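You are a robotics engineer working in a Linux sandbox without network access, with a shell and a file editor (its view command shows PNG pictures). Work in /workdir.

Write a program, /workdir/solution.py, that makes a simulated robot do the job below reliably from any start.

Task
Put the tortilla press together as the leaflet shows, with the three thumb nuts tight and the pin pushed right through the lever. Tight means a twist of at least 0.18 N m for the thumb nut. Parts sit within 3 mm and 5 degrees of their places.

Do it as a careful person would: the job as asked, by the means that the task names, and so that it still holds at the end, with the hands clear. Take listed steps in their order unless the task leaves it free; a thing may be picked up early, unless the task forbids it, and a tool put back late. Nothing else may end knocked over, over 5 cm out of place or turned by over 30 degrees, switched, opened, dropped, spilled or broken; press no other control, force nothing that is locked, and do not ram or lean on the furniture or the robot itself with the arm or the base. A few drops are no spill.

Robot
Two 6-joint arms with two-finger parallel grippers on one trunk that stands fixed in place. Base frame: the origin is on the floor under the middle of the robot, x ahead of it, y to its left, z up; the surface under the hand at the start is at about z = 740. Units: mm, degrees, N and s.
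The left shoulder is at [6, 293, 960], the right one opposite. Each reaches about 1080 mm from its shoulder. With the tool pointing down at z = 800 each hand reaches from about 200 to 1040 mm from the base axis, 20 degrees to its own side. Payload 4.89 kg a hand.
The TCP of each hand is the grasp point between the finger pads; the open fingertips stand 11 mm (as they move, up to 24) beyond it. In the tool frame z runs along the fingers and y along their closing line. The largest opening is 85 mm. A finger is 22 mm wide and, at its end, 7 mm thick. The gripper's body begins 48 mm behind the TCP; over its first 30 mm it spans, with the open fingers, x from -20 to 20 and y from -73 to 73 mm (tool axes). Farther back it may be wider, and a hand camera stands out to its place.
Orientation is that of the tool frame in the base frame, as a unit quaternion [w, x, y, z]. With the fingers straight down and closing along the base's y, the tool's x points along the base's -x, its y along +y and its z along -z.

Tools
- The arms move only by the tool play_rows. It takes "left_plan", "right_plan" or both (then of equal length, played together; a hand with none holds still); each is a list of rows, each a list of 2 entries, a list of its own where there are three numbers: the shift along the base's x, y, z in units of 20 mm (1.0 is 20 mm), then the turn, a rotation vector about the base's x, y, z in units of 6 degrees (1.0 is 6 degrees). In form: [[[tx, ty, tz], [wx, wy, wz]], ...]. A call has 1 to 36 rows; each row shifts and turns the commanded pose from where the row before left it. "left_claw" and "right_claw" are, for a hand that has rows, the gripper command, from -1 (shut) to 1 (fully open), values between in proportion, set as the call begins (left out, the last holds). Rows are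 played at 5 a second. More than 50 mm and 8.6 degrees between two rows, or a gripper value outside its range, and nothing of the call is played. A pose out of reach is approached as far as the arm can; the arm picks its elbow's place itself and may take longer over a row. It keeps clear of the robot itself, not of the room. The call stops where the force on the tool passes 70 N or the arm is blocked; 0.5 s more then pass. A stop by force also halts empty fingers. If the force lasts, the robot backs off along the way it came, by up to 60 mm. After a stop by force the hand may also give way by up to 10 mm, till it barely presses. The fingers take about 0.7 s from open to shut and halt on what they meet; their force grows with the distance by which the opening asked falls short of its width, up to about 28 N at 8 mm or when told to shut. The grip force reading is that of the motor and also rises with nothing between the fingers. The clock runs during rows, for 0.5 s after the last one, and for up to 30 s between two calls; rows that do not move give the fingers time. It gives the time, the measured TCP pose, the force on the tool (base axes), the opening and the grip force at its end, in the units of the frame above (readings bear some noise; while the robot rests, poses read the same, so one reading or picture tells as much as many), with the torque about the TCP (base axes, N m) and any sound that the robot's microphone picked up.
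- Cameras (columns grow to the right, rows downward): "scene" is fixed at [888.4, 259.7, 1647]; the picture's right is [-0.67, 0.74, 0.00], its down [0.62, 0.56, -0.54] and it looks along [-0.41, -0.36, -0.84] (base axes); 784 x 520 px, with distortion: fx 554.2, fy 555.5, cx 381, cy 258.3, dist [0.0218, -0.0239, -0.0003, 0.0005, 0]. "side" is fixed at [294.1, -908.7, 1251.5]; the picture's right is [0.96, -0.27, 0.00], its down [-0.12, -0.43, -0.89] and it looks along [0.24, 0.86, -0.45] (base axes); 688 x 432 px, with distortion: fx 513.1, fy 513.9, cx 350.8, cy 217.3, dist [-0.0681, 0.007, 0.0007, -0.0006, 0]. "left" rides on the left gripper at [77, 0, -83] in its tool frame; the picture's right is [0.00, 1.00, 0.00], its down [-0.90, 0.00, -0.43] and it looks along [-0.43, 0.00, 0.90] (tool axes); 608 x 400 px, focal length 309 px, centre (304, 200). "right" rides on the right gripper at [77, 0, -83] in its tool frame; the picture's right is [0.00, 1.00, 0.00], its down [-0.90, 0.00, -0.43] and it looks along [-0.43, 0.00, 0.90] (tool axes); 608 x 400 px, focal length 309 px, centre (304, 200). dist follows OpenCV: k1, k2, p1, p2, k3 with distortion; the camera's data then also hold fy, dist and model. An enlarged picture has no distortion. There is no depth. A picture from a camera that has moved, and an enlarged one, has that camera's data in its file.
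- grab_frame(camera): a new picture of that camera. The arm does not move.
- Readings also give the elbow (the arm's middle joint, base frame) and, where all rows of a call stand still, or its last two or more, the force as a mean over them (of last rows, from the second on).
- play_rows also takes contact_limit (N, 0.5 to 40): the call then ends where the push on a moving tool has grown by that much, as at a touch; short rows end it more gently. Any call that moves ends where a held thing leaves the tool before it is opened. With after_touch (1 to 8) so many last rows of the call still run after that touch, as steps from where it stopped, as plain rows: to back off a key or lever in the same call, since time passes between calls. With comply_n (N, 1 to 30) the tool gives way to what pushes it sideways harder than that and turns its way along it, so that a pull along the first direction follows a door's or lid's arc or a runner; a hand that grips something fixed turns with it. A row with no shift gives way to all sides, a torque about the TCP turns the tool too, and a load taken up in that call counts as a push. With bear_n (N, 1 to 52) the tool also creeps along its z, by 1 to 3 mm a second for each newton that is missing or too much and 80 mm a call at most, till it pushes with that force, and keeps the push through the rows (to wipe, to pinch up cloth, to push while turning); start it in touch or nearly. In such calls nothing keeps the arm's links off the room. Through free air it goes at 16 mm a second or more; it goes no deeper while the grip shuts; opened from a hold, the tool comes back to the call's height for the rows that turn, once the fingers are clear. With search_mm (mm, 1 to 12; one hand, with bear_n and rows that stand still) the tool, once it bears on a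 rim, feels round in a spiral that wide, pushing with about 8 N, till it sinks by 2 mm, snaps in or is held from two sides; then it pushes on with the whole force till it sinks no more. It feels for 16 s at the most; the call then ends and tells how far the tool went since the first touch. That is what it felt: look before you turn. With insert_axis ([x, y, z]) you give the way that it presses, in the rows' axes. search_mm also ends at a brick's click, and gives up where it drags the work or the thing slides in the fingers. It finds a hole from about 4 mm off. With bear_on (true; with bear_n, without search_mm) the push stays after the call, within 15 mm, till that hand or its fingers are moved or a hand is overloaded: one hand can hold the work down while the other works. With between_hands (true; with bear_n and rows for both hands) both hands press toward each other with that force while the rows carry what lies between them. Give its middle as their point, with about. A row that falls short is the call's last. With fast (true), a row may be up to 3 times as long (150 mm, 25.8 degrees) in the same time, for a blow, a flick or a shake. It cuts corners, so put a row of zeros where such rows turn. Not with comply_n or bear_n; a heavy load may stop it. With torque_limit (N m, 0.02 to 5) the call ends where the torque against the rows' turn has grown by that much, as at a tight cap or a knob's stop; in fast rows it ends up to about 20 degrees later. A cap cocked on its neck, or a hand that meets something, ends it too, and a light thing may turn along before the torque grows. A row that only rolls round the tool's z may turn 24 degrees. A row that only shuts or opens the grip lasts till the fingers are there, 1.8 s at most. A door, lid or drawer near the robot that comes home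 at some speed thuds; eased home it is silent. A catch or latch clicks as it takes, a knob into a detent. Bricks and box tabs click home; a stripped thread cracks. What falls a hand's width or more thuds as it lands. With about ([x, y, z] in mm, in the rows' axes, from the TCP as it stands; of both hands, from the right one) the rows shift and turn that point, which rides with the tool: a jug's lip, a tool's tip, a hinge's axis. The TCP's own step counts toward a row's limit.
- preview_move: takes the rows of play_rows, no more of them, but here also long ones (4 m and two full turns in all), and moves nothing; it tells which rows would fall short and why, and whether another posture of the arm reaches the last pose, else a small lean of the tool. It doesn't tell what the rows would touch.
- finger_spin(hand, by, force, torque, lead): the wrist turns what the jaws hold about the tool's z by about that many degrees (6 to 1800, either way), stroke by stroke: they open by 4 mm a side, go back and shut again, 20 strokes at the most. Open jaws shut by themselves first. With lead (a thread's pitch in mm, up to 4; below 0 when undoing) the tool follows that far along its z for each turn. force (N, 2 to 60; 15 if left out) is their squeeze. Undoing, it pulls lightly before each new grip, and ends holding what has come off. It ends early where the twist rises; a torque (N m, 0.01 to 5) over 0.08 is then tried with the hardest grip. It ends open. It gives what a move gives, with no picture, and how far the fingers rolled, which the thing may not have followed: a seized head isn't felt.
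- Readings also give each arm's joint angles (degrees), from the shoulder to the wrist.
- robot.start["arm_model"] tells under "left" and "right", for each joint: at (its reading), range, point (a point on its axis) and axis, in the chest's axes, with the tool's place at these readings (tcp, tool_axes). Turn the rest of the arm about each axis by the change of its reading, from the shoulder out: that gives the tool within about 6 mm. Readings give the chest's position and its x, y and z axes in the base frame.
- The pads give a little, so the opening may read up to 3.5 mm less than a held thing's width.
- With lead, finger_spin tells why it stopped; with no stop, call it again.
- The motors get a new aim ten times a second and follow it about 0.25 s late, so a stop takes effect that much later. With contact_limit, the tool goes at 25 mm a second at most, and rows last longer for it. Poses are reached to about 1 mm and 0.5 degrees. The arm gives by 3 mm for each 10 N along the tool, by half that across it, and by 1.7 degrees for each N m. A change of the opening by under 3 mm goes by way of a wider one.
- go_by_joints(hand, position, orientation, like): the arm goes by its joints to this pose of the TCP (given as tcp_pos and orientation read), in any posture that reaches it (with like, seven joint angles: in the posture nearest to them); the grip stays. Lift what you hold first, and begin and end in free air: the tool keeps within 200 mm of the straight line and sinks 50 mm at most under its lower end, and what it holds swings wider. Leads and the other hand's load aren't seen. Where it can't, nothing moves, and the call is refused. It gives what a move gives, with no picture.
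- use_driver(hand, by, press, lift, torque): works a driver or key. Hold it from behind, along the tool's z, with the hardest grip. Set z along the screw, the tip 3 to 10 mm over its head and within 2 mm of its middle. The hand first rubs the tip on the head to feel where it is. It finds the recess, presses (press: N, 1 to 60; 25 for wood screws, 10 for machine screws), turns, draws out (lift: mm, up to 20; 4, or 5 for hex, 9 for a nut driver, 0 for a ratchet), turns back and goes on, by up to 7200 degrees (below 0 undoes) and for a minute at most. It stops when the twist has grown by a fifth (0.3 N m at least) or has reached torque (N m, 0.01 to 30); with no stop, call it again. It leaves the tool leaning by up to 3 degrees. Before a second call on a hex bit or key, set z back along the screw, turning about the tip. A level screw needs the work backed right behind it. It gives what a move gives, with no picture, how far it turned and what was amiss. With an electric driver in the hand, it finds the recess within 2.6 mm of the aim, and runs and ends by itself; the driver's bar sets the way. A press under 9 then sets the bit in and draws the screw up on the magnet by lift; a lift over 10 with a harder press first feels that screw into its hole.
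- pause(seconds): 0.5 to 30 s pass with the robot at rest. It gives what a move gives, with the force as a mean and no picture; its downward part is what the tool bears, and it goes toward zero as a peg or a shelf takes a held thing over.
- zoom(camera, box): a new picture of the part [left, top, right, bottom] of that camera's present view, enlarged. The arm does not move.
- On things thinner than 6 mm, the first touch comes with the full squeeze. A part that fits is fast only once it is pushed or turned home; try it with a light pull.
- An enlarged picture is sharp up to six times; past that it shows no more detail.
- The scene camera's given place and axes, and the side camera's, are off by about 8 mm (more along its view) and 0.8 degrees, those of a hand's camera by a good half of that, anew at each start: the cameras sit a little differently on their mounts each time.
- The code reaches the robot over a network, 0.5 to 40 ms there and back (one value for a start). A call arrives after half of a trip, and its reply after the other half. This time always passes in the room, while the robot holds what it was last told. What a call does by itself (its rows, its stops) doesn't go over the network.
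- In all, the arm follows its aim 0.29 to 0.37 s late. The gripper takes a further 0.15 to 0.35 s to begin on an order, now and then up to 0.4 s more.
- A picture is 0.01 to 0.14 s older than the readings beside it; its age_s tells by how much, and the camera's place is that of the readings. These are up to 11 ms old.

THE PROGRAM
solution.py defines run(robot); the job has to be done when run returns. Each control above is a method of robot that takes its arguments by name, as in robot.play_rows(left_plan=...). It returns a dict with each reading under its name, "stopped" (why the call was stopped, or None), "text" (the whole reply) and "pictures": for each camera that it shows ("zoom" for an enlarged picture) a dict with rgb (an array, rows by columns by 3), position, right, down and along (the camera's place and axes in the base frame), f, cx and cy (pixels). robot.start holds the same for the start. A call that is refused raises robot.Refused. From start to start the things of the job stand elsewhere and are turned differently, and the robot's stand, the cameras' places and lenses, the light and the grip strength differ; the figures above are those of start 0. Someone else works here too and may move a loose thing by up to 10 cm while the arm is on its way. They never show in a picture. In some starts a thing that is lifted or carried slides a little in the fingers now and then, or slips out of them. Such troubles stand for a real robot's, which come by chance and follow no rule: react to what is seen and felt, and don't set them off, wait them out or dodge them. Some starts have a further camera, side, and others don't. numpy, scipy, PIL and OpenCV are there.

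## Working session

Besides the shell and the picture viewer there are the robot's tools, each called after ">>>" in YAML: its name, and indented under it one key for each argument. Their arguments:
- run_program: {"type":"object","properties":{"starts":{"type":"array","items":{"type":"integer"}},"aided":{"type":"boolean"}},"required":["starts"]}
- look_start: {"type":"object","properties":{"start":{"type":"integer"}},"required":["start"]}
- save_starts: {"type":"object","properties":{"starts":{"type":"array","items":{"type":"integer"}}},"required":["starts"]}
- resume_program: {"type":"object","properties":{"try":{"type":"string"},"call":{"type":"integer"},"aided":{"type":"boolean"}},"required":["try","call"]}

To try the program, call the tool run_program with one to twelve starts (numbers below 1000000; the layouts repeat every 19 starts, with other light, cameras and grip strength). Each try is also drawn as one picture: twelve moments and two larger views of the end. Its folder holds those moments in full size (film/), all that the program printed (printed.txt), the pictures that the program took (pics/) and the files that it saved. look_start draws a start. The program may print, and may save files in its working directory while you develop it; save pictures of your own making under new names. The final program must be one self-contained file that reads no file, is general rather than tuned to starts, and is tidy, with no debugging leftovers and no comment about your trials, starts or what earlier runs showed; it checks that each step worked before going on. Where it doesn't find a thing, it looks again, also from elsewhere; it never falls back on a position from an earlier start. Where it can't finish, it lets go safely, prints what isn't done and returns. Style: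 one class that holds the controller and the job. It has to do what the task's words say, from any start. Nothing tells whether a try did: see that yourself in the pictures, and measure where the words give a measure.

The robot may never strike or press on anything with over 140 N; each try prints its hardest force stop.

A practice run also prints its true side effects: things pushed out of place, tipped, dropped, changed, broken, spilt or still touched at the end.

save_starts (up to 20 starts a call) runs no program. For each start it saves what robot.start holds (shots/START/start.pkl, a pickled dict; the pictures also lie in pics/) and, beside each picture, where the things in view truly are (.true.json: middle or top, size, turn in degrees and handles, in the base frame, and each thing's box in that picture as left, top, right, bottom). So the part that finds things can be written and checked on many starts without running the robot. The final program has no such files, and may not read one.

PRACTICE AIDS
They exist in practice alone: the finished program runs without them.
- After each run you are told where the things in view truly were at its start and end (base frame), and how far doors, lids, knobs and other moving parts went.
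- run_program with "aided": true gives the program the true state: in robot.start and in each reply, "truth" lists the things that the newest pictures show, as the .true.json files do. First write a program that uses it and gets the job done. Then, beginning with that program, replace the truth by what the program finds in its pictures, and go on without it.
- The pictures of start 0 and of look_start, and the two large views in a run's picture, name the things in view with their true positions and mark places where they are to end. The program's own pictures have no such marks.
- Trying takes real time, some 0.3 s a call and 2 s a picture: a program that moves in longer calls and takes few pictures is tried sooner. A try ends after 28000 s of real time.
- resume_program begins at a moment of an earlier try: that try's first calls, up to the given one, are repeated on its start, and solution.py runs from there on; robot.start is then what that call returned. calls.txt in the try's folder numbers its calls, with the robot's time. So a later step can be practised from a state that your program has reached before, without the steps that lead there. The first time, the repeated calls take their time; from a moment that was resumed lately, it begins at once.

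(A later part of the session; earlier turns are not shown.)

```bash
cd /workdir; sed -n 1,370p src/h_ctl.py
```

```text
# ---------------------------------------------------------------- the controller

OPEN = 85            # the widest gap, mm
TALLEST = 105        # no part stands higher than this over the table
MOST_LEAN = 55       # of a hand that sets a part down, degrees
STROKE = 60          # of the wrist on a nut, degrees
TWIST = 0.3          # to which the nuts are tightened, N m
ROUNDS = 10          # of looking and acting, for each step


class PressBuilder:
    """Follows the leaflet. Each round looks at the press and the step's part, and does what is still lacking.

    Whatever isn't as it should be raises RuntimeError, and the round begins anew.
    """

    def __init__(self, robot):
        self.robot, self.reading = robot, robot.start
        chest = frame(*np.array(robot.start["chest axes"]), robot.start["chest position"])
        self.arms = [SimpleNamespace(side=side, sign=sign, chain=arm_chain(robot.start["arm_model"][side], chest),
                                     f=robot.start["pictures"][side]["f"], mount=np.eye(4), bias=np.zeros(6),
                                     size=np.array(robot.start["pictures"][side]["rgb"].shape[1::-1]),
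                                     cast=grey_cast(robot.start["pictures"][side]["rgb"]), table=740.0)
                     for side, sign in (("right", -1), ("left", 1))]
        self.arm = self.arms[1]
        self.poses = {}             # where each thing was last seen
        self.riding = {"base"}      # what goes along when the base moves
        self.tight, self.done = set(), set()
        self.load = None
        self.on_table = None
        self.troubles = 0
        self.balks = collections.Counter()      # how often each arm could not do as it should with each part
        self.chance = np.random.default_rng(0)

    # ------------------------------------------------------------ readings and moves

    def read_pose(self):
        w, x, y, z = self.reading[self.arm.side + "_orientation"]
        return frame(*Rotation.from_quat([x, y, z, w]).as_matrix().T, self.reading[self.arm.side + "_tcp_pos"])

    def tool(self):
        """The tool's pose, with the reading's offset from the hand camera's place taken out."""
        pose = self.read_pose()
        return nudge(pose, self.arm.bias, pose[:3, 3])

    def gap(self):
        return self.reading[self.arm.side + "_finger_gap"]

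    def grips(self, width):
        return abs(self.gap() - width) < 4.5 and self.reading[self.arm.side + "_gripper_force"] > 8

    def play(self, rows, gap=None, **options):
        """Plays rows for the working hand; gap is the opening to ask for. Tells why it stopped early, if it did."""
        if gap is not None:
            options[self.arm.side + "_claw"] = float(np.clip(2 * gap / OPEN - 1, -1, 1))
        for first in range(0, len(rows), 36):
            self.reading = self.robot.play_rows(**{self.arm.side + "_plan": rows[first:first + 36]}, **options)
            if self.reading["stopped"]:
                log('    stop', self.reading["stopped"][:110], self.tool()[:3, 3], self.reading[self.arm.side + "_contact_force"], self.gap())  # dev
                break
        if self.load and not self.grips(self.load.width):
            name, self.poses[self.load.name] = self.load.name, self.tool() @ self.load.held
            self.load = None
            raise RuntimeError(f"the {name} slipped out of the fingers")
        return self.reading["stopped"]

    def move(self, *poses, gap=None, mm=40.0):
        """Goes through the poses in free air."""
        if self.play(rows_along([self.tool(), *poses], mm) + [STILL] * 2, gap):
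            raise RuntimeError("the arm was stopped on its way")

    def feel(self, goal, limit=8, mm=5.0, **options):
        """Goes slowly toward the goal; tells whether it got there without meeting anything."""
        return not self.play(rows_along([self.tool(), goal], mm, 3) + [STILL] * 2, contact_limit=limit, **options)

    def travel(self, goal, gap=None):
        """Goes up, over all that stands in the way, and gently down to the goal."""
        here, chain = self.tool(), self.arm.chain
        start = np.array(self.reading[self.arm.side + "_joint angles"])[list(JOINTS)]
        end = joints_for(chain, goal)
        if end is None:
            raise RuntimeError("a pose is out of reach")
        count = int(max(np.linalg.norm(goal[:3, 3] - here[:3, 3]) / 36, np.abs(end - start).max() / 6.5)) + 1
        heights, points = self.skyline(), self.outline(max(gap or 0, self.gap()))
        path, level = [], 0
        for share, angles in zip(np.linspace(0, 1, count + 1), np.linspace(start, end, count + 1)):
            pose = forward(chain, angles)[0]
            wrist = carry(inv(pose), wrist_points(chain, angles))
            pose[:3, 3] = here[:3, 3] + share * (goal[:3, 3] - here[:3, 3])
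            path.append({0: here, 1: goal}.get(share, pose))
            level = max(level, pose[2, 3] + self.lift_needed(path[-1], np.vstack([points, wrist]), heights))
        path = [shift(0, 0, max(0, level - pose[2, 3])) @ pose for pose in path]
        if level > here[2, 3] + 2:
            self.move(path[0], mm=25)
        self.move(*path[1:], gap=gap)
        if level > goal[2, 3] + 0.5 and not self.feel(goal):
            raise RuntimeError("the hand met something on its way down")

    def settle(self, goal, point=(0, 0, 0), way=np.zeros(3), within=0.55):
        """Corrects the tool's pose till a point that rides with it is where the goal puts it, across way."""
        for attempt in range(6):
            miss = twist_between(self.tool(), goal, point)
            miss[:3] -= way * (miss[:3] @ way)
            if np.linalg.norm(miss[:3]) < within + 0.05 * attempt and np.abs(miss[3:]).max() < 0.47:
                break
            miss[3:] *= np.abs(miss[3:]) > 0.3
            self.move(nudge(self.tool(), 0.7 * miss, carry(self.tool(), point)), mm=5)
        log('    settled', attempt, miss)  # dev

    def park(self):
        self.travel(shift(470, 490 * self.arm.sign, self.arm.table + 310) @ DOWN, OPEN)

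    def use(self, arm):
        if arm is not self.arm:
            self.park()
            self.arm = arm

    # ------------------------------------------------------------ what is in the way

    def things(self, *without):
        """The solids and poses of all that is known to stand on the table."""
        without += (self.load.name,) if self.load else ()
        return [(PARTS[name].solids, pose) for name, pose in self.poses.items() if name not in without]

    def outline(self, gap):
        """Points all over the hand and its load, in the tool's frame."""
        points = hand_shape(min(round(gap), OPEN)).outline
        return np.vstack([points, carry(self.load.held, PARTS[self.load.name].outline)]) if self.load else points

    def skyline(self):
        """The heights to keep above. A load goes low, so that it has not far to fall."""
        heights = relief(self.things(), self.arm.table, 24)
        if self.load and all(name in self.poses for name in LOOSE):
            return heights + 16
        return np.maximum(heights, self.arm.table + TALLEST) + 16

    @staticmethod
    def lift_needed(tool, points, heights):
        points = carry(tool, points)
        return (heights[cell(points)] - points[:, 2]).max()

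    def awkwardness(self, tool, gaps, things, room=1.2):
        """What speaks against a pose of the hand at these openings; endless if it is out of reach or lacks room."""
        points = carry(tool, np.vstack([hand_shape(round(gap)).outline for gap in gaps]))
        if clearance(points, things, self.arm.table) < room:
            return np.inf
        angles = joints_for(self.arm.chain, tool)
        if angles is None or clearance(wrist_points(self.arm.chain, angles), things, self.arm.table) < 5:
            return np.inf
        return abs(angles[5]) / 150 + 0.6 * max(0, 5 - clearance(points + 4 * Z, things, self.arm.table))

    # ------------------------------------------------------------ looking

    def picture(self, points=None):
        """A view from the working hand's camera, enlarged round these points if any are given."""
        arm, box = self.arm, None
        if points is not None:
            whole = SimpleNamespace(pose=self.tool() @ CAMERA @ arm.mount, f=arm.f, centre=arm.size / 2)
            pixels = np.clip(project(whole, points), 0, arm.size)
            share = max(((np.ptp(pixels, axis=0) + 30) / arm.size).max(), 0.2)
            if share < 0.85:
                corner = np.clip((pixels.min(0) + pixels.max(0) - share * arm.size) / 2, 0, arm.size * (1 - share))
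                box = [int(v) for v in (*corner, *(corner + share * arm.size))]
        reply = self.robot.zoom(camera=arm.side, box=box) if box else self.robot.grab_frame(camera=arm.side)
        view = make_view(reply["pictures"]["zoom" if box else arm.side], arm.mount)
        view.tool, view.cast = view.told @ inv(CAMERA), arm.cast
        view.blockers = [(hand_shape(min(round(self.gap()), OPEN)).in_view, view.tool)]
        arm.bias = twist_between(self.read_pose(), view.tool, np.zeros(3))
        return study(view)

    def look_from(self, poses, count, points=None):
        """Pictures from the first count of these poses that are within reach and clear."""
        views, heights, hand = [], self.skyline(), self.outline(OPEN)
        for pose in poses:
            pose = shift(0, 0, max(0, self.lift_needed(pose, hand, heights) + 1)) @ pose
            if len(views) < count and joints_for(self.arm.chain, pose) is not None:
                self.travel(pose, OPEN)
                views.append(self.picture(points))
        return views

    def look_at(self, target, distance, count=2, points=None):
        """Pictures of a place from several sides, which change after each trouble."""
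        aside = (0, 30, -30)[self.troubles % 3]
        sides = ((-45, 28), (45, 28), (0, 12), (0, 42), (-90, 28), (90, 28), (-20, 50), (20, 50))
        return self.look_from([viewpoint(target, yaw + aside, pitch, distance) for yaw, pitch in sides], count, points)

    def survey(self):
        """Pictures of the working hand's half of the table."""
        aside, table = (0, 25, -25)[self.troubles % 3], self.arm.table
        plan = [(460, 450, 14, 400), (760, 360, 42, 520), (460, 220, 14, 400), (760, 90, 42, 520), (460, -20, 14, 400)]
        return self.look_from([viewpoint(np.array([x, self.arm.sign * y, table]), aside, pitch, distance)
                               for x, y, pitch, distance in plan], len(plan))

    def places(self, name, without, near, radius):
        """Points on which a thing may rest, within radius of near."""
        heights = relief(self.things(name, *without), self.arm.table)
        area = self.on_table & IN_REACH & (np.linalg.norm(GRID - near[:2], axis=2) < radius)
        places = [np.insert(GRID[area], 2, self.arm.table + rise, axis=1) for rise in PARTS[name].perches]
        raised = area & (heights > self.arm.table + 12) & (name in LOOSE)
        return np.vstack([*places, np.column_stack([GRID[raised], heights[raised]])])

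    def seek(self, name, views, tries, without=(), near=np.zeros(2), radius=np.inf):
        """Yields the merit and pose of the best fit of a thing in the views, then those at other places."""
        without = (*without, "pin's rest")
        places = self.places(name, without, near, radius)
        for _ in range(tries):
            found = search(name, views, places, self.things(name, *without)) if views and len(places) else []
            log('  seek', name, [(round(m, 2), carry(T, PARTS[name].middle).round().tolist(), round(lean(T[:3, 2]))) for m, T in found[:2]])  # dev
            if not found or found[0][0] < 0.25:
                return
            mark = mark_at(name, found[0][1])
            if self.on_table[cell(mark)]:
                yield found[0]
            places = places[np.linalg.norm(places[:, :2] - mark[:2], axis=1) > 35]

    def guesses(self, name, without=()):
        """Where a thing may be: where it was last, then what a look round there shows, then the whole table."""
        if name in self.poses:
            yield self.poses[name]
            last = np.r_[self.poses[name][:2, 3], self.arm.table + 15]
            for _, pose in self.seek(name, self.look_at(last, 360, 4), 2, without, last, 230):
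                yield pose
        views = self.survey()
        self.use(self.other_arm())
        for _, pose in self.seek(name, views + self.survey(), 3, without):
            yield pose

    def other_arm(self):
        return self.arms[self.arm is self.arms[0]]

    def arm_for(self, step, pose):
        """The arm for a part that lies so: best one on its side that reaches its seat too, and hasn't balked at it."""
        def beyond(arm, place):
            over = shift(place[:2, 3], arm.table + 150) @ DOWN
            return arm.sign * place[1, 3] < -300 or joints_for(arm.chain, over) is None

        def cost(arm):
            across = arm.sign * (self.poses["base"][1, 3] - pose[1, 3])
            short = any(beyond(arm, self.backed(step, self.seat(step), share)) for share in (0, 1.4))
            return (across + 200 * (arm is not self.arm) + 400 * self.balks[step.name, arm.side]
                    + 2000 * short + 8000 * beyond(arm, pose))

        return min(self.arms, key=cost)

    def find(self, step):
        """Measures the pose of the step's part from close by."""
        name, model = step.name, PARTS[step.name]
        others = self.things(name, "pin's rest")
        for guess in self.guesses(name):
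            self.use(self.arm_for(step, guess))
            views = self.look_at(carry(guess, model.middle), 250, points=carry(guess, model.corners))
            borne_out = functools.partial(support, model, views=views, others=others)
            tilt = 150 / model.size
            spreads = [3, 3, 3, tilt + 1, tilt + 1, 2 * tilt + 1]
            pose = refine(name, guess, views, spreads, others)
            fits = [pose, *(refine(name, pose @ twin, views, spreads, others) for twin in model.twins)]
            if name == "pin" and name in self.riding:
                fits += [fit(model, self.seat(step) @ shift(-back, 0, 0), views, (2, 1.5, 1), stiffness([1] * 6), others)
                         for back in np.arange(0, 40, 1.5)]
            if max(map(borne_out, fits)) < 0.62:
                fits += [other for _, other in self.seek(name, views, 1, near=mark_at(name, guess), radius=50)]
            pose = max(fits, key=borne_out)
            log('  find', name, show(pose), [round(float(borne_out(T)), 2) for T in (pose, *fits[:2])], 'merit', merit(name, pose, views, others), 'off', np.linalg.norm(carry(pose, model.middle) - carry(guess, model.middle)))  # dev
            save(name, views, [(model, pose)])  # dev
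            if borne_out(pose) > 0.55 and not crowded(name, pose[None], others)[0]:
                self.poses[name] = tidy(name, pose)
                return
        raise RuntimeError(f"the {name} can't be found")

    def fit_press(self, step, views):
        """The base's pose as the views show it together with the parts that are on it, and its support."""
        guess, names = self.poses["base"], sorted(self.riding - {step.name})
        press = joined([(PARTS[name], inv(guess) @ self.poses[name]) for name in names])
        others, belief = self.things(*names, *BOARDS), stiffness([4, 4, 0.01, 0.01, 0.01, 1.5])
        fits = [fit(press, guess, views, (3, 2, 1.5, 1, 1), belief, others, guess @ shift(*aside))
                for aside in (0 * X, 5 * X, -5 * X, 5 * Y, -5 * Y)]
        supports = [support(press, pose, views, others) for pose in fits]
        best = np.argmax(np.add(supports, [0.02, 0, 0, 0, 0]))
        log('  press', show(fits[best]), np.array(supports), 'moved', twist_between(guess, fits[best], np.zeros(3))[[0, 1, 5]])  # dev
        save('press', views[:1], [(press, fits[best])])  # dev
        return fits[best], supports[best]

    def move_press(self, pose):
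        change = pose @ inv(self.poses["base"])
        self.poses.update({name: change @ self.poses[name] for name in self.riding})

    def find_press(self, step):
        """Measures the base's pose, from over the step's seat; the plate, once on, tells where to look for it."""
        model, known = PARTS["base"], dict(self.poses)
        sign = "plate" if "plate" in self.done else "base"
        for guess in self.guesses(sign, tuple(self.riding)):
            guess = guess @ inv(known[sign]) @ known["base"]
            guess = shift(guess[:2, 3], self.arm.table) @ turn(Z, heading(guess[:3, 0]))
            self.move_press(guess)
            views = self.look_at(carry(guess, (0.5 * step.seat[0, 3], 0, 30)), 280, points=carry(guess, model.corners))
            pose, value = self.fit_press(step, views)
            if value > 0.45:
                firm = stiffness([0.3, 0.3, 0.01, 0.01, 0.01, 0.15])
                self.move_press(pose)
                self.move_press(fit(model, pose, views, (1.5, 1, 1), firm, self.things("base", *BOARDS)))
                log('  base', show(self.poses["base"]), twist_between(pose, self.poses["base"], np.zeros(3))[[0, 1, 5]])  # dev
                return
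            self.poses.update(known)
        raise RuntimeError("the base can't be found")

    def calibrate(self):
        """Finds the base, and with it where the working hand's camera sits. Gives the views of the table."""
        model, table_views = PARTS["base"], self.survey()
        self.on_table = table_top(table_views, self.arm.table)
        for _, guess in self.seek("base", table_views, 3):
            middle = carry(guess, (0, 0, 30))
            sides = ((0, 15, 330), (80, 40, 300), (50, 10, 250), (0, 40, 260), (-50, 10, 250), (-80, 30, 300))
            views = self.look_from([viewpoint(middle, -self.arm.sign * yaw, pitch, distance)
                                    for yaw, pitch, distance in sides], len(sides), carry(guess, model.corners))
            for view in views:
                view.pose = view.told
            pose, mount = fit_mount(guess, views)
            log('  calibrated', self.arm.side, len(views), show(pose), show(mount), [round(support(model, pose, [v]), 2) for v in views])  # dev
            if len(views) > 3 and min(support(model, pose, [view]) for view in views) > 0.5:
                self.poses["base"], self.arm.mount, self.arm.table = pose, mount, pose[2, 3]
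                for view in table_views:
                    view.pose = view.told @ mount
                return table_views
        raise RuntimeError("the base can't be found")

    def take_stock(self, views):
        """Finds the leaflet, the boards and the parts in views of the whole table."""
        self.on_table = table_top(views, self.arm.table)
        x, y, _ = self.poses["base"][:3, 3]
        stands = np.array([shift(x + dx, y + dy, self.arm.table) @ turn(Z, yaw) for dx in range(110, 360, 8)
                           for dy in range(-180, 181, 12) for yaw in range(-18, 19, 3)])
        for value, pose in best_fits("leaflet", stands, views, ())[:1]:
            log('  leaflet', value, show(pose))  # dev
            self.poses["leaflet"] = pose
        boards = sorted(BOARDS, key=lambda name: -next(self.seek(name, views, 1), [0])[0])
        for name in (*boards, *LOOSE):
            for _, pose in itertools.islice(self.seek(name, views, 3), 1):
                self.poses[name] = tidy(name, pose)
        if "pin" in self.poses and self.poses["pin"][2, 3] > self.arm.table + 22:
            self.poses["pin's rest"] = shift(self.poses["pin"][:3, 3]) @ turn(Z, heading(self.poses["pin"][:3, 0]))
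        save('stock', views, [(PARTS[n], T) for n, T in self.poses.items()])  # dev

    # ------------------------------------------------------------ planning

    def seat(self, step):
        """Where the step's part belongs."""
        base = self.poses["base"]
        if not any(step.follows):
            return base @ step.seat
        play = twist_between(FORK_SEAT, inv(base) @ self.poses["fork"], (0, 0, 64))[:3]
        return base @ shift(play * step.follows) @ step.seat

    def way(self, step):
        return self.poses["base"][:3, :3] @ step.way

    def backed(self, step, pose, share=1.0):
        """A pose at the seat, taken back along the step's way to where the part hovers."""
        return shift(-share * step.hover * self.way(step)) @ pose

    def misses(self, step):
        """How far the part's probes are from their places, in the press's axes."""
        seat, pose = self.seat(step), self.poses[step.name]
        misses = min((carry(pose @ same, step.probes) - carry(seat, step.probes) for same in PARTS[step.name].same),
                     key=np.linalg.norm)
        return misses @ self.poses["base"][:3, :3]

    def placing(self, step, held, width, room=0.0):
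        """The tool's best pose for putting a part that is held so on its seat; None if there is none."""
        goals = [self.seat(step) @ same @ inv(held) for same in PARTS[step.name].same]
```

```bash
cd /workdir; sed -n 371,720p src/h_ctl.py
```

```text
        things = self.things(step.name)

        def extra(goal):
            if joints_for(self.arm.chain, self.backed(step, goal, 1.2)) is None:
                return np.inf
            return self.awkwardness(goal, (width, width + 6), things, room)

        return cheapest([(lean(-goal[:3, 2]) / 8, goal) for goal in goals if lean(-goal[:3, 2]) < 25], extra)

    def choose_grasp(self, step):
        """The best grasp of the step's part: one with which it can be seated, or else at least be righted."""
        name, pose = step.name, self.poses[step.name]
        things, own = self.things(name), [(PARTS[name].solids, pose)]
        options = []
        for grasp in grasps(name):
            slant = lean(-pose[:3, :3] @ grasp.tool[:3, 2])
            if slant < 62:
                whim = self.chance.uniform(0, min(self.troubles, 3))
                options.append((grasp.dislike + slant / 10 + max(0, grasp.askew - MOST_LEAN + 5) / 2 + whim, grasp))

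        def extra(grasp):
            tool = pose @ grasp.tool
            cost = self.awkwardness(tool, (grasp.width, grasp.width + 12), things)
            if cost == np.inf or joints_for(self.arm.chain, tool @ shift(0, 0, -60)) is None:
                return np.inf
            if clearance(carry(tool, hand_shape(grasp.width + 12).outline), own, self.arm.table) < 1.2:
                return np.inf
            return cost + 8 * (self.placing(step, inv(grasp.tool), grasp.width, 1.5) is None)

        return cheapest(options, extra)

    def resting_place(self, step):
        """The tool's pose for setting the load down on a free spot, as nearly upright as the hand can turn it.

        What would tip back from there is laid on its side, its top toward the robot, to be righted with the next grip.
        """
        model, held, here, seat = PARTS[self.load.name], self.load.held, self.tool(), self.seat(step)
        held = min((held @ same for same in model.same), key=lambda pose: pose[2, 2])
        up = held[:3, 2]
        on_side = lean(-up) > MOST_LEAN + model.rights
        if on_side:
            up = unit(up[2] * up - Z + 1e-6 * X)
        heights, things = relief(self.things(), self.arm.table, 15), self.things()
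        spots = [carry(self.poses[board], (x, y, 8)) for board in BOARDS if board in self.poses
                 for x in range(-100, 101, 40) for y in (-50, 0, 50)] + [self.load.came_from]
        gaps = (self.load.width, self.load.width + 10)
        points = np.vstack([carry(held, model.corners), *(hand_shape(gap).corners - 0.5 * Z for gap in gaps)])
        askew, axis = lean(-up), unit(np.cross(-Z, up) + 1e-6 * Y)
        options = []
        for slant in {min(askew, most) for most in (MOST_LEAN, MOST_LEAN - 10, 30, 0)}:
            upright = turn_onto(turn(axis, slant)[:3, :3] @ -Z, Z)
            low = min(carry(upright, points[:len(model.corners)])[:, 2].min() - 0.5,
                      carry(upright, points[len(model.corners):])[:, 2].min() - 2.5)
            for spin, spot in itertools.product(turns(Z, 12), spots):
                tool = spin @ upright
                tool[:3, 3] = spot - np.r_[carry(tool @ held, model.middle)[:2], low]
                route = np.linalg.norm(spot - here[:3, 3]) + 2 * np.linalg.norm(spot - seat[:3, 3])
                cost = (askew - slant) / 4 + route / 200 + self.chance.uniform(0, 0.3)
                if on_side:
                    cost += 4 * (tool @ held)[0, 2]
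                elif self.load.name in ("plate", "block", "lever"):
                    cost += np.linalg.norm(turn_between(tool @ held, seat)) / 60
                options.append((cost, (tool, spot[2])))

        def extra(option):
            tool, floor = option
            if heights[cell(carry(tool @ held, model.outline))].max() > floor + 3:
                return np.inf
            return self.awkwardness(tool, gaps, things)

        return (cheapest(options, extra) or (None,))[0]

    # ------------------------------------------------------------ handling

    def reach_for(self, name, goal, gap):
        """Brings the open fingers round a part, after a last look that it is still there."""
        model, pose = PARTS[name], self.poses[name]
        self.travel(goal @ shift(0, 0, -45), gap)
        view, others = self.picture(carry(pose, model.corners)), self.things(name, "pin's rest")
        seen = fit(model, pose, [view], (2.5, 2, 1.5, 1), stiffness([1, 1, 1, 1, 1, 1]), others)
        log('  before', name, support(model, seen, [view], others), twist_between(pose, seen, model.middle))  # dev
        save('before ' + name, [view], [(model, seen)])  # dev
        if support(model, seen, [view], others) < 0.33 or np.linalg.norm(twist_between(pose, seen, model.middle)[:3]) > 4:
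            raise RuntimeError(f"the {name} is no longer where it was")
        self.settle(goal @ shift(0, 0, -45), way=goal[:3, 2], within=1.5)
        if not self.feel(goal, 6):
            raise RuntimeError(f"the fingers met something by the {name}")
        self.settle(goal, within=1.0)

    def pick(self, step, grasp):
        name = step.name
        goal = self.poses[name] @ grasp.tool
        log('  grasp', name, 'slant', lean(-goal[:3, 2]), 'askew', grasp.askew, 'dislike', grasp.dislike, 'yaw', heading(-goal[:3, 0]))  # dev
        self.reach_for(name, goal, grasp.width + 12)
        off = twist_between(np.eye(4), inv(self.tool()) @ goal, np.zeros(3)) * [1, 0, 1, 0, 1, 0]
        self.play([STILL] * 3, 0)
        if not self.grips(grasp.width):
            raise RuntimeError(f"the fingers didn't close on the {name} as they should")
        under = carry(self.poses[name], PARTS[name].corners)
        self.load = SimpleNamespace(name=name, width=grasp.width, held=nudge(inv(grasp.tool), off, np.zeros(3)),
                                    came_from=np.r_[under[:, :2].mean(0), under[:, 2].min()])
        self.riding.discard(name)

    def check_grip(self):
        """Measures whether the load has slid or swung in the fingers.

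        One picture tells little of the distance, so that is set to suit a slide straight down.
        """
        name, model, others = self.load.name, PARTS[self.load.name], self.things(*BOARDS)
        views = [self.picture(carry(self.tool() @ self.load.held, model.corners))]
        guess, axes = views[0].tool @ self.load.held, views[0].tool[:3, :3]
        pads = carry(inv(self.load.held), (0, 0, tip_reach(self.load.width) - 10))
        pose = fit(model, guess, views, (2, 1.5, 1, 1), stiffness([0.3, 0.3, 0.2, 0.2, 0.3, 0.3], axes), others)
        for swing in (7, 40):
            slid = refine(name, guess, views, [6, 0.4, 9, 0.4, swing, 0.6], others, axes, 10 + swing // 2, pads)
            log('  grip', name, merit(name, pose, views, others), merit(name, slid, views, others), twist_between(self.load.held, inv(views[0].tool) @ pose, model.middle).round(1), twist_between(self.load.held, inv(views[0].tool) @ slid, model.middle).round(1))  # dev
            if merit(name, slid, views, others) > merit(name, pose, views, others) + 0.04:
                pose = slid
            if support(model, pose, views, others) > 0.58:
                break
        save('held ' + name, views, [(model, pose)])  # dev
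        if support(model, pose, views, others) < 0.35:
            raise RuntimeError(f"the {name} sits badly in the fingers")
        ray, slide = unit(carry(pose, pads) - views[0].pose[:3, 3]), carry(pose, pads) - carry(guess, pads)
        farther = np.clip(-slide[:2] @ ray[:2] / (ray[:2] @ ray[:2] + 0.03), -2.5, 2.5)
        log('  slide', slide, slide + farther * ray, 'turn', turn_between(guess, pose) @ axes)  # dev
        self.load.held = inv(views[0].tool) @ shift(farther * ray) @ pose

    def check_press(self, step):
        """Makes sure, from where the hand is, that the press still stands where it was measured."""
        view = self.picture()
        view.blockers.append((PARTS[self.load.name].solids, view.tool @ self.load.held))
        pose, value = self.fit_press(step, [view])
        if value < 0.3 or np.linalg.norm(twist_between(self.poses["base"], pose, step.seat[:3, 3])[:3]) > 4:
            raise RuntimeError("the press is no longer where it was")

    def let_go(self):
        """Opens the fingers a little and draws them back."""
        load, self.load = self.load, None
        self.poses[load.name] = self.tool() @ load.held
        self.play([STILL] * 3, load.width + 7)
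        self.move(self.tool() @ shift(0, 0, -40), mm=10)

    def set_down(self, step):
        goal = self.resting_place(step)
        if goal is None:
            raise RuntimeError(f"there is no free spot for the {self.load.name}")
        log('  set down', self.load.name, show(goal @ self.load.held), 'slant', lean(-goal[:3, 2]))  # dev
        self.travel(shift(0, 0, 14) @ goal)
        self.feel(goal, 5, mm=3)
        name = self.load.name
        self.let_go()
        self.poses[name] = tidy(name, self.poses[name])

    def seat_goal(self, step):
        goal = self.placing(step, self.load.held, self.load.width)
        if goal is None:
            raise RuntimeError(f"the {step.name} can't be seated as it is held")
        return goal

    def hover(self, step):
        """Carries the load to just off its seat, and lines it up."""
        self.travel(self.backed(step, self.seat_goal(step), 1.15))
        self.check_grip()
        self.check_press(step)
        goal = self.backed(step, self.seat_goal(step))
        if np.abs(twist_between(self.tool(), goal, np.zeros(3))[3:]).max() > 20:
            self.travel(goal)
        elif not self.feel(goal):
            raise RuntimeError(f"the {step.name} met something off its seat")
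        self.settle(goal, carry(self.load.held, step.lead), self.way(step))

    def lacking(self, step):
        """How far the load has still to go to its seat."""
        return (carry(self.seat(step), step.lead) - carry(self.tool() @ self.load.held, step.lead)) @ self.way(step)

    def push_home(self, step):
        """Takes the load along its way to the seat. Where it catches, a part that goes down feels round for its
        hole; the pin, which could shove the press away, only gives way to the side."""
        way, sideways = self.way(step), step.name == "pin"
        remedy = {"comply_n": 1} if sideways else {"search_mm": 3, "bear_n": 5, "insert_axis": way.tolist()}
        for attempt in range(5 if sideways else 3):
            if attempt:
                self.play([STILL] * 8, **remedy)
                log('  remedy', 'lacking', self.lacking(step), self.reading[self.arm.side + "_contact_force"], note(self.reading)[:1])  # dev
            self.feel(shift(way * (self.lacking(step) + 3)) @ self.tool(), 5, mm=2)
            log('  pushed', step.name, 'lacking', self.lacking(step), self.reading[self.arm.side + "_contact_force"], self.reading[self.arm.side + "_torque"])  # dev
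            if self.lacking(step) < 4:
                return
        if not sideways or self.lacking(step) > step.hover / 2:
            self.feel(shift(way * (self.lacking(step) - step.hover)) @ self.tool(), 14)
            raise RuntimeError(f"the {step.name} doesn't go home")

    def tighten(self, step):
        """Screws a nut down stroke by stroke, and gives it the last twist with the hardest grip."""
        name, seat = step.name, self.seat(step)
        height = np.clip(self.poses[name][2, 3] - seat[2, 3], -THREAD, 2)

        def grip_pose(yaw, height):
            return shift(seat[:3, 3] + (height + tip_reach(27) + 0.3) * Z) @ turn(Z, heading(seat[:3, 0]) + yaw) @ DOWN

        things = self.things(name)
        cost = {yaw: self.awkwardness(grip_pose(yaw, -THREAD + 1), (27, 42), things, 0.5) for yaw in range(-180, 180, 10)}
        sweeps = {first: max(cost[wrap(first - back)] for back in range(0, STROKE + 1, 10)) for first in cost}
        first = min(sweeps, key=sweeps.get)
        if sweeps[first] == np.inf:
            self.balks[name, self.arm.side] += 1
            raise RuntimeError(f"there is no room to turn the {name}")
        log('  tighten', name, 'yaw', first, sweeps[first], 'height', height)  # dev
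        self.reach_for(name, grip_pose(first, height), 38)
        for stroke in range(55):
            stiff = self.play([STILL] + [[[0, 0, 0], [0, 0, -STROKE / 36]]] * 6, 0, torque_limit=0.1)
            if not self.grips(27):
                raise RuntimeError(f"the fingers lost the {name}")
            height = max(height - STROKE / 360, -THREAD)
            self.play([STILL] + rows_along([self.tool(), grip_pose(first, height)], degrees=20) + [STILL] * 2, 36)
            if stiff:
                self.reading = self.robot.finger_spin(hand=self.arm.side, by=50, lead=1.0, torque=TWIST, force=60)
                log('  spin', stroke, note(self.reading))  # dev
                if "torque asked for" in (self.reading["stopped"] or ""):
                    self.tight.add(name)
                    break
                self.move(grip_pose(first, height), gap=36)
        self.move(self.tool() @ shift(0, 0, -40), mm=10)

    # ------------------------------------------------------------ the job

    def work(self, step):
        """One round of a step. Tells whether the step is found to be done."""
        name = step.name
        if name in self.poses:
            self.use(self.arm_for(step, self.poses[name]))
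        self.find_press(step)
        arm = self.arm
        self.find(step)
        if self.arm is not arm:
            self.find_press(step)
        misses = self.misses(step)
        along = misses @ step.way
        across = np.linalg.norm(misses - np.outer(along, step.way), axis=1).max()
        log('  misses', name, 'along', along, 'across', across, misses.round(1).tolist() if across < 10 else '')  # dev
        if name in NUTS and across < 2.5 and -4 < along.mean() < THREAD + 3:
            self.riding.add(name)
            if name in self.tight and along.mean() > THREAD - 2.5:
                return True
            self.tight.discard(name)
            self.tighten(step)
            return False
        if np.linalg.norm(misses * [1, 1, 0.75], axis=1).max() < step.within:
            self.riding.add(name)
            return True
        if name in self.done:
            self.done.remove(name)
            raise RuntimeError(f"the {name} seems to have left its place")
        self.fetch(step, across, along)
        return False

    def fetch(self, step, across, along):
        """Takes the step's part, which is this far from its seat, there; or sets it down better for the next grip."""
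        name, grasp = step.name, self.choose_grasp(step)
        if grasp is None:
            self.balks[name, self.arm.side] += 1
            raise RuntimeError(f"the {name} can't be gripped where it lies")
        self.pick(step, grasp)
        if name in ("plate", "lever") and across < 10 and np.abs(along).max() < 2.5:
            self.settle(self.seat_goal(step), way=Z, within=0.4)
        elif name != "pin" or across > 12 or along.mean() < 8 - step.hover:
            if not self.feel(shift(0, 0, 20) @ self.tool(), 9 if name == "plate" else 6):
                self.let_go()
                raise RuntimeError(f"the {name} doesn't come free")
            self.check_grip()
            if self.placing(step, self.load.held, grasp.width) is None:
                self.balks[name, self.arm.side] += 1
                self.set_down(step)
                return
            self.hover(step)
        self.push_home(step)
        self.let_go()
        self.poses[name] = self.seat(step)
        self.riding.add(name)

    def attempt(self, action, *arguments):
        """The action's result, or None if it met trouble."""
        try:
            return action(*arguments)
        except (RuntimeError, self.robot.Refused) as trouble:
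            print("Trouble:", trouble)
            log('TROUBLE', trouble)  # dev
            self.troubles += 1

    def lower_load(self):
        self.feel(shift(0, 0, -200) @ self.tool(), 5)
        self.let_go()

    def empty_hand(self, step):
        """After trouble: sets down what is held, opens the fingers and draws the hand back."""
        for action in (self.check_grip, functools.partial(self.set_down, step), self.lower_load):
            if self.load:
                self.attempt(action)
        self.play([STILL] * 3, max(self.gap(), 30) + 6)
        if self.tool()[2, 3] < self.arm.table + TALLEST + 30:
            self.feel(self.tool() @ shift(0, 0, -40), 25)

    def prepare(self):
        views = []
        for arm in self.arms:
            self.use(arm)
            views += self.calibrate()
        self.take_stock(views)
        return True

    def assemble(self, index=0):
        """Takes the steps in order, and the last two once more, since the pin can swing the lever aside.

        After trouble it first makes sure that the part of the step before still sits as it should.
        Gives the steps that are left.
        """
        steps = STEPS + STEPS[-2:]
        rounds = [0] * len(steps)
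        while index < len(steps) and rounds[index] < ROUNDS:
            step = steps[index]
            rounds[index] += 1
            log('ROUND', step.name, rounds[index], self.arm.side); checkpoint(self, index)  # dev
            outcome = self.attempt(self.work, step)
            if outcome:
                self.done.add(step.name)
                index += 1
                if not any(rounds[index:]):
                    self.troubles = 0
            elif outcome is None:
                self.attempt(self.empty_hand, step)
                if index and steps[index - 1].name not in NUTS:
                    index -= 1
        return steps[index:]

    def run(self):
        left = STEPS
        if any(self.attempt(self.prepare) for _ in range(3)):
            self.troubles = 0
            left = self.assemble()
        self.attempt(self.park)
        names = ", ".join(dict.fromkeys(step.name for step in left))
        print(f"Not done, or not made sure of: {names}." if left else "The press is together.")
```

```bash
cd /workdir; cat t25.py t26.py stub.py lg.sh ds2.py; head -50 t26.out
```

```text
exec(open('ds.py').read())
out,finds=pickle.load(open('ds2.pkl','rb'))
def wsupport(model,pose,views,others=()):
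    ms=[m for m in (match_edges(model,pose,v,2.0,others) for v in views) if m]
    ws=[np.maximum(1,np.bincount(m.line)[m.line]/4)**-0.5 for m in ms]
    good=sum(np.sum(w*m.weight*np.exp(-0.5*(m.miss/(0.35+0.5/m.scale))**2)) for m,w in zip(ms,ws))
    return good/(sum(w.sum() for w in ws)+5)
data=[]
for i,(run,st,k,name,last,f,first) in enumerate(out):
    s=load(run,st); model=PARTS[name]
    if first:
        ff=[x for x in finds if x[0]==run and x[2]<k][-1][5]
        sc=[]
        for arm in s.arms:
            s.arm=arm; sc.append(support(model,last,[viewat(s,g) for g in ff]))
        side=int(np.argmax(sc))
    s.arm=s.arms[side]
    if first:
        v=viewat(s,f,27); H=inv(v.tool)@shift(0,0,20)@tidy(name,last)
        g=min(grasps(name),key=lambda g:apart(model,H[None],inv(g.tool))[0] if abs(g.tool[2,2]-inv(H)[2,2])<0.2 else 1e9)
        G=min((inv(g.tool)@sm for sm in model.same),key=lambda T:np.linalg.norm(T-H))
        ok=apart(model,H[None],G)[0]<4
        G=shift((carry(H,g.tool[:3,3]*0+model.middle)-carry(G,model.middle))*[1,0,1])@G
    if ok: data.append((run,st,k,name,side,f,G,g.width,first))
pickle.dump(data,open('ds3.pkl','wb')); print(len(data))
exec(open('t25.py').read().split('data=[]')[0])
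data=pickle.load(open('ds3.pkl','rb'))
for run,st,k,name,side,f,G,width,first in data[int(sys.argv[1])::2]:
    s=load(run,st); s.arm=s.arms[side]; model=PARTS[name]; vs=[viewat(s,f,width)]; T=vs[0].tool; guess=T@G; axes=T[:3,:3]
    oth=s.things(name,*BOARDS); firm=stiffness([0.3,0.3,0.2,0.2,0.3,0.3],axes); pads=carry(inv(G),(0,0,tip_reach(width)-10))
    fits=[fit(model,shift(0,0,-d)@guess,vs,(1.5,1),firm,oth) for d in np.arange(-2,12,1.0)]
    sp=np.array([wsupport(model,F,vs,oth) for F in fits]); b=sp.argmax()
    free=refine(name,guess,vs,[6,0.4,9,0.4,7,0.6],oth,axes,13,pads)
    print(name.split()[-1],run[:3],run[-2:],k,'first' if first else 'later','firm %.2f best %.2f d %d free %.2f'%(sp[2],sp[b],b-2,wsupport(model,free,vs,oth)),twist_between(G,inv(T)@free,pads)[[0,2,4]].round(1),twist_between(G,inv(T)@fits[b],pads)[[0,2,4]].round(1),flush=True)
import os; os.environ["OMP_NUM_THREADS"]=os.environ["OPENBLAS_NUM_THREADS"]="1"
import glob,json,pickle,sys,time
src=open('/workdir/solution.py').read(); exec(compile(src,'/workdir/solution.py','exec'))
def log(*a): print(*[round(float(x), 2) if isinstance(x, (float, np.floating)) else x for x in a])
def save(*a): pass
def load(run,call):
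    s=PressBuilder.__new__(PressBuilder); s.balks=collections.Counter(); vars(s).update(pickle.load(open(glob.glob(f'/workdir/runs/{run}*/state_{call}.pkl')[0],'rb'))); return s
def pics(run):
    """call number -> json path, for grab_frame/zoom calls"""
    d=glob.glob(f'/workdir/runs/{run}*')[0]
    calls=[int(l.split()[0]) for l in open(d+'/calls.txt') if l.split()[0].isdigit() and l.split()[-1] in('zoom','grab_frame')]
    fs=[f for f in sorted(glob.glob(d+'/pics/*.json')) if not os.path.basename(f).startswith('000')]
    return dict(zip(calls,fs))
def viewat(s,f,gap=85):
    p=json.load(open(f)); p['rgb']=cv2.imread(f[:-4]+'png')[:,:,::-1]
    v=make_view(p,s.arm.mount); v.tool=v.told@inv(CAMERA); v.cast=s.arm.cast; v.blockers=[(hand_shape(gap).in_view,v.tool)]; return study(v)
def setpose(s,T,gap=85):
    q=Rotation.from_matrix(T[:3,:3]).as_quat(); a=joints_for(s.arm.chain,T); side=s.arm.side
    s.reading={side+'_orientation':[q[3],*q[:3]],side+'_tcp_pos':T[:3,3],side+'_finger_gap':gap,side+'_gripper_force':30,side+'_joint angles':np.insert(a,2,0),'stopped':None,side+'_contact_force':0}; s.arm.bias*=0
f=$(ls -d runs/$1* | head -1); grep -v "settled" $f/log.txt | sed 's/np.float64//g; s/  */ /g; s/stopped in row/row/; s/the force on the tool changed by as much as was asked.*now l[a-z]*/touch/; s/; the commanded pose is now the measured one//' | grep -v -E "${X:-NOTHING}" | cut -c1-${W:-170}
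exec(open('ds.py').read())
out=[];finds=[]
for d in sorted(glob.glob('/workdir/runs/02[56]*')):
    if not os.path.exists(d+'/calls.txt'): continue
    run=os.path.basename(d); P=pics(run); states=sorted(int(f.split('_')[-1][:-4]) for f in glob.glob(d+'/state_*'))
    L=open(d+'/log.txt').read().split('\n'); last=None; held=None; seen=set()
    for l in L:
        m=re.match(r'\[(\d+)\]\s+(find|before|grip|ROUND) ((?:\w+ nut)|\w+) ',l)
        if not m: continue
        k=int(m[1]); name=m[3]
        if m[2]=='ROUND': st=k; continue
        if m[2]=='find':
            last=parse(l[m.end()-1:]); held=None; ks=[c for c in P if c<=k][-2:]
            finds.append((run,st,k,name,last,[P[c] for c in ks]))
        if m[2]=='before': side='left' if json.load(open(P[k]))['position'][1]>1e9 else None
        if m[2]=='grip' and k not in seen:
            seen.add(k); out.append((run,st,k,name,last,P[k],held is None)); held=1
pickle.dump((out,finds),open('ds2.pkl','wb')); print(len(out),len(finds))
block 025 39 95 first firm 0.90 best 0.90 d 0 free 0.90 [ 0.5 -0.5 -0.1] [ 0.4 -0.4 -0.2]
block 025 39 99 later firm 0.90 best 0.90 d 0 free 0.90 [ 0.4 -0.5 -0.1] [ 0.3 -0.4 -0.1]
block 025 41 96 first firm 0.56 best 0.86 d -2 free 0.86 [ 0.3 -2.2 -0. ] [ 0.2 -2.1 -0. ]
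block 025 41 100 later firm 0.59 best 0.87 d -2 free 0.87 [ 0.2 -2.3  0. ] [ 0.2 -2.2  0. ]
block 025 42 98 first firm 0.80 best 0.85 d -2 free 0.90 [ 1.1 -2.  -0.1] [ 0.8 -1.8 -0.1]
block 025 42 102 later firm 0.80 best 0.89 d -2 free 0.90 [ 1.1 -2.  -0.1] [ 0.9 -1.9 -0.2]
block 025 42 113 later firm 0.78 best 0.86 d -2 free 0.89 [ 1.  -2.1  0.2] [ 0.8 -2.  -0.3]
block 025 42 146 first firm 0.47 best 0.66 d -1 free 0.89 [ 1.7 -2.5 -0.7] [ 0.6 -1.5 -0.8]
block 025 42 150 later firm 0.53 best 0.72 d -1 free 0.88 [ 1.8 -2.7 -0.5] [ 0.8 -1.6 -0.9]
block 025 45 96 first firm 0.90 best 0.92 d -1 free 0.92 [ 1.  -1.2 -0. ] [ 0.9 -1.1 -0.1]
block 025 45 100 later firm 0.91 best 0.92 d -1 free 0.94 [ 1.1 -1.2 -0.1] [ 0.9 -1.  -0.1]
block 025 49 97 first firm 0.91 best 0.94 d -1 free 0.94 [ 0.9 -1.2 -0.3] [ 0.8 -1.2 -0.3]
block 025 49 101 later firm 0.88 best 0.90 d -1 free 0.91 [ 0.9 -1.4 -0.2] [ 0.7 -1.1 -0.3]
block 025 51 99 first firm 0.29 best 0.88 d -2 free 0.89 [-1.  -1.7 -0. ] [-0.8 -1.9  0. ]
block 025 51 103 later firm 0.34 best 0.89 d 5 free 0.90 [-1.1  5.1  0.1] [-1.   5.   0.1]
block 025 57 96 first firm 0.88 best 0.88 d 0 free 0.90 [ 0.8  0.1 -0.4] [ 0.6  0.1 -0.3]
block 025 57 124 first firm 0.79 best 0.79 d 0 free 0.89 [ 1.2 -1.  -0.3] [ 0.7 -0.4 -0.4]
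block 025 57 128 later firm 0.83 best 0.85 d -1 free 0.90 [ 1.2 -1.  -0.2] [ 0.9 -0.9 -0.1]
block 025 62 120 first firm 0.85 best 0.86 d -1 free 0.86 [ 0.5 -0.9 -0.3] [ 0.5 -0.9 -0.2]
block 025 62 124 later firm 0.87 best 0.88 d -1 free 0.88 [ 0.6 -1.  -0.2] [ 0.5 -1.  -0.2]
block 025 63 96 first firm 0.89 best 0.89 d 0 free 0.89 [ 0.5 -0.4  0. ] [ 0.4 -0.3 -0. ]
block 025 63 100 later firm 0.93 best 0.93 d 0 free 0.93 [ 0.4 -0.2 -0.1] [ 0.4 -0.2 -0.1]
block 026 46 99 first firm 0.78 best 0.89 d -2 free 0.90 [ 0.7 -1.7 -0.1] [ 0.6 -1.8 -0. ]
block 026 46 103 later firm 0.83 best 0.93 d -2 free 0.93 [ 0.6 -1.6 -0.1] [ 0.6 -1.7 -0.1]
block 026 47 96 first firm 0.79 best 0.85 d -1 free 0.88 [ 0.9 -1.6 -0.4] [ 0.7 -1.4 -0.4]
block 026 47 100 later firm 0.84 best 0.90 d -1 free 0.91 [ 0.9 -1.6 -0.3] [ 0.7 -1.4 -0.3]
block 026 48 99 first firm 0.94 best 0.94 d 0 free 0.94 [-0.2 -0.7  0. ] [-0.2 -0.5 -0. ]
block 026 48 103 later firm 0.93 best 0.93 d -1 free 0.93 [-0.2 -0.7  0. ] [-0.1 -0.8  0.1]
block 026 50 95 first firm 0.78 best 0.89 d -2 free 0.90 [-0.1 -1.4 -0.2] [-0.1 -1.6 -0.1]
block 026 50 99 later firm 0.76 best 0.89 d -1 free 0.90 [-0.2 -1.5 -0.1] [-0.2 -1.4 -0.2]
block 026 52 125 first firm 0.90 best 0.93 d -1 free 0.94 [ 0.9 -1.4 -0.3] [ 0.8 -1.3 -0.3]
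block 026 52 129 later firm 0.86 best 0.92 d -1 free 0.93 [ 0.9 -1.5 -0.2] [ 0.8 -1.3 -0.2]
block 026 54 95 first firm 0.81 best 0.87 d -1 free 0.87 [ 0.9 -1.5 -0.2] [ 0.6 -1.2 -0.2]
block 026 54 99 later firm 0.89 best 0.90 d -1 free 0.90 [ 0.9 -1.5 -0.2] [ 0.7 -1.3 -0.2]
block 026 55 100 first firm 0.48 best 0.86 d -2 free 0.86 [-0.4 -1.9 -0.2] [-0.3 -2.  -0.2]
block 026 55 127 first firm 0.31 best 0.86 d -2 free 0.87 [-0.7 -1.7 -0.1] [-0.7 -1.9 -0. ]
block 026 55 131 later firm 0.34 best 0.85 d 5 free 0.91 [-1.2  5.2 -0.3] [-0.7  4.8 -0.1]
block 026 60 96 first firm 0.83 best 0.88 d -2 free 0.89 [ 0.7 -1.6 -0. ] [ 0.6 -1.7  0. ]
block 026 60 100 later firm 0.82 best 0.87 d -1 free 0.87 [ 0.7 -1.7  0.1] [ 0.5 -1.4 -0.1]
block 026 72 98 first firm 0.81 best 0.81 d 0 free 0.86 [ 1.1 -1.1 -0.3] [ 0.7 -0.6 -0.4]
block 026 72 102 later firm 0.88 best 0.90 d -1 free 0.91 [ 1.2 -1.3 -0.1] [ 1.  -1.1 -0.2]
fork 025 39 256 first firm 0.88 best 0.90 d -1 free 0.91 [ 0.2 -0.6  0.5] [ 0.1 -0.6  0.4]
fork 025 39 275 first firm 0.79 best 0.84 d -1 free 0.89 [ 1.2 -2.4  0.4] [ 0.9 -1.9  0.3]
fork 025 39 279 later firm 0.74 best 0.80 d -1 free 0.86 [ 1.5 -2.4  0. ] [ 0.8 -1.8  0.1]
fork 025 41 259 first firm 0.84 best 0.87 d -1 free 0.89 [-0.9 -1.   0.3] [-0.6 -1.1 -0. ]
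fork 025 41 263 later firm 0.87 best 0.90 d -2 free 0.92 [-0.9 -1.   0.3] [-0.6 -1.4  0.2]
fork 025 42 315 first firm 0.88 best 0.90 d -1 free 0.90 [ 0.4 -1.2  0.4] [ 0.3 -1.1  0.4]
fork 025 42 319 later firm 0.86 best 0.88 d -1 free 0.88 [ 0.4 -1.1  0.4] [ 0.2 -1.1  0.4]
fork 025 45 259 first firm 0.88 best 0.90 d -1 free 0.90 [-1.  -0.5  0.5] [-0.7 -0.5  0.1]
fork 025 45 263 later firm 0.87 best 0.89 d -1 free 0.89 [-0.7 -0.5  0.1] [-0.6 -0.6 -0. ]
```

```bash
cd /workdir; for r in 026_start46 026_start52; do W=200 sh lg.sh $r | grep -B7 -A8 "press is no longer"; echo; done; ls runs | tail -15; tail -30 runs/026_start46*/printed.txt
```

```text
[249] grasp fork slant 0.0 askew 0.0 dislike 0.0 yaw 2.74
[252] before fork 0.91 [-0.61 0.09 0.74 -0.03 0.07 -0.06]
[257] grip fork 0.82 0.82 [ 0.6 -0. -0.5 -0.1 0.2 0. ] [ 0.7 0. -0.8 -0.2 0.1 0. ]
[257] slide [-0.52 -0.08 0.53] [-0.04 -0.07 -0.1 ] turn [-0.11 0.15 0.05]
[261] grip fork 0.84 0.85 [ 0.5 0. -0.7 -0.1 0.1 -0. ] [ 0.6 0.1 -1. -0.1 0.2 -0.1]
[261] slide [-0.41 0.04 0.72] [-0.03 0.01 0.22] turn [-0.06 0.12 -0.03]
[262] press [611.2 -71.4 740.1][ -0. -0. 177.1] [0.63 0.69 0.58 0.32 0.35] moved [-4.44 0.18 -0.01]
[262] TROUBLE the press is no longer where it was
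[263] grip fork 0.84 0.84 [ 0.5 0. -0.6 -0. -0.1 -0. ] [ 0.6 0. -0.8 -0.1 -0.1 -0. ]
[263] slide [-0.5 0.04 0.56] [-0.04 0. -0.04] turn [-0.02 -0.07 -0. ]
[263] set down fork [ 707.3 -257.8 749.3][ 0. 0. -164.5] slant 0.21
[271] ROUND fork 2 right
[275] press [615.1 -71.4 740.1][ 0. 0. 177.3] [0.48 0.38 0.37 0.24 0.23] moved [-0.53 0.12 0.17]
[275] base [614.8 -71.5 740.1][ 0. 0. 177.3] [-0.29 -0.04 0.04]
[279] find fork [ 705.7 -257.3 748.9][ 0. 0.1 -164.9] [0.87, 0.87] merit 0.85 off 0.73
[279] misses fork along [16.21 16.21 16.21] across 186.69 

[666] grasp pin slant 6.5 askew 0.0 dislike 0.8 yaw 33.11
[669] before pin 0.74 [ 0.4 0.45 0.21 0.16 -0.16 0.09]
[675] grip pin 0.57 0.61 [-0.3 0.4 -0.1 0. 0.2 -0.7] [ 1.5 0.5 -1.4 0.1 3.2 -0.4]
[675] slide [0.31 0.18 0.22] [0.04 0.01 0.76] turn [ 0.02 0.2 -0.69]
[679] grip pin 0.62 0.63 [-0.2 0. -0.3 0. 0.1 -0.1] [ 1.2 0. -1.9 0.1 0.3 0. ]
[679] slide [0. 0.18 0.35] [0.02 0.02 0.57] turn [ 0.02 0.15 -0.06]
[680] press [545.1 73.2 740.3][ 0. -0. 6.7] [0.5 0.36 0.33 0.53 0.4 ] moved [ 0.61 3.65 -0.58]
[680] TROUBLE the press is no longer where it was
[681] grip pin 0.63 0.64 [-0.1 0.1 -0.1 -0. -0.1 0.2] [-0.2 0.1 -0.5 -0. -1.1 0.4]
[681] slide [-0.19 0.11 0.04] [-0.17 -0.01 0.2 ] turn [-0.01 -0.12 0.21]
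[681] set down pin [ 428.5 -123.7 759.5][-0. -0. 22.2] slant 0.5
[689] ROUND lever 5 right
[694] press [543.9 69.7 740.3][ 0. -0. 7.2] [0.7 0.38 0.39 0.37 0.34] moved [-0.63 0.13 -0.02]
[694] base [543.7 69.7 740.3][ 0. -0. 7.2] [-0.13 0.01 -0.06]
[698] find lever [545.4 69.4 829.4][-0.2 0.1 7.3] [0.88, 0.88, 0.81] merit 0.83 off 1.24
[698] misses lever along [-0.37 -0.37 -0.34] across 0.8 [[0.7, -0.3, 0.4], [0.7, -0.3, 0.4], [0.7, -0.0, 0.3]]

025_start62
025_start63
026_start46
026_start47
026_start48
026_start50
026_start52
026_start54
026_start55
026_start56
026_start59
026_start60
026_start68
026_start72
027_start63
Trouble: the press is no longer where it was
The press is together.
```

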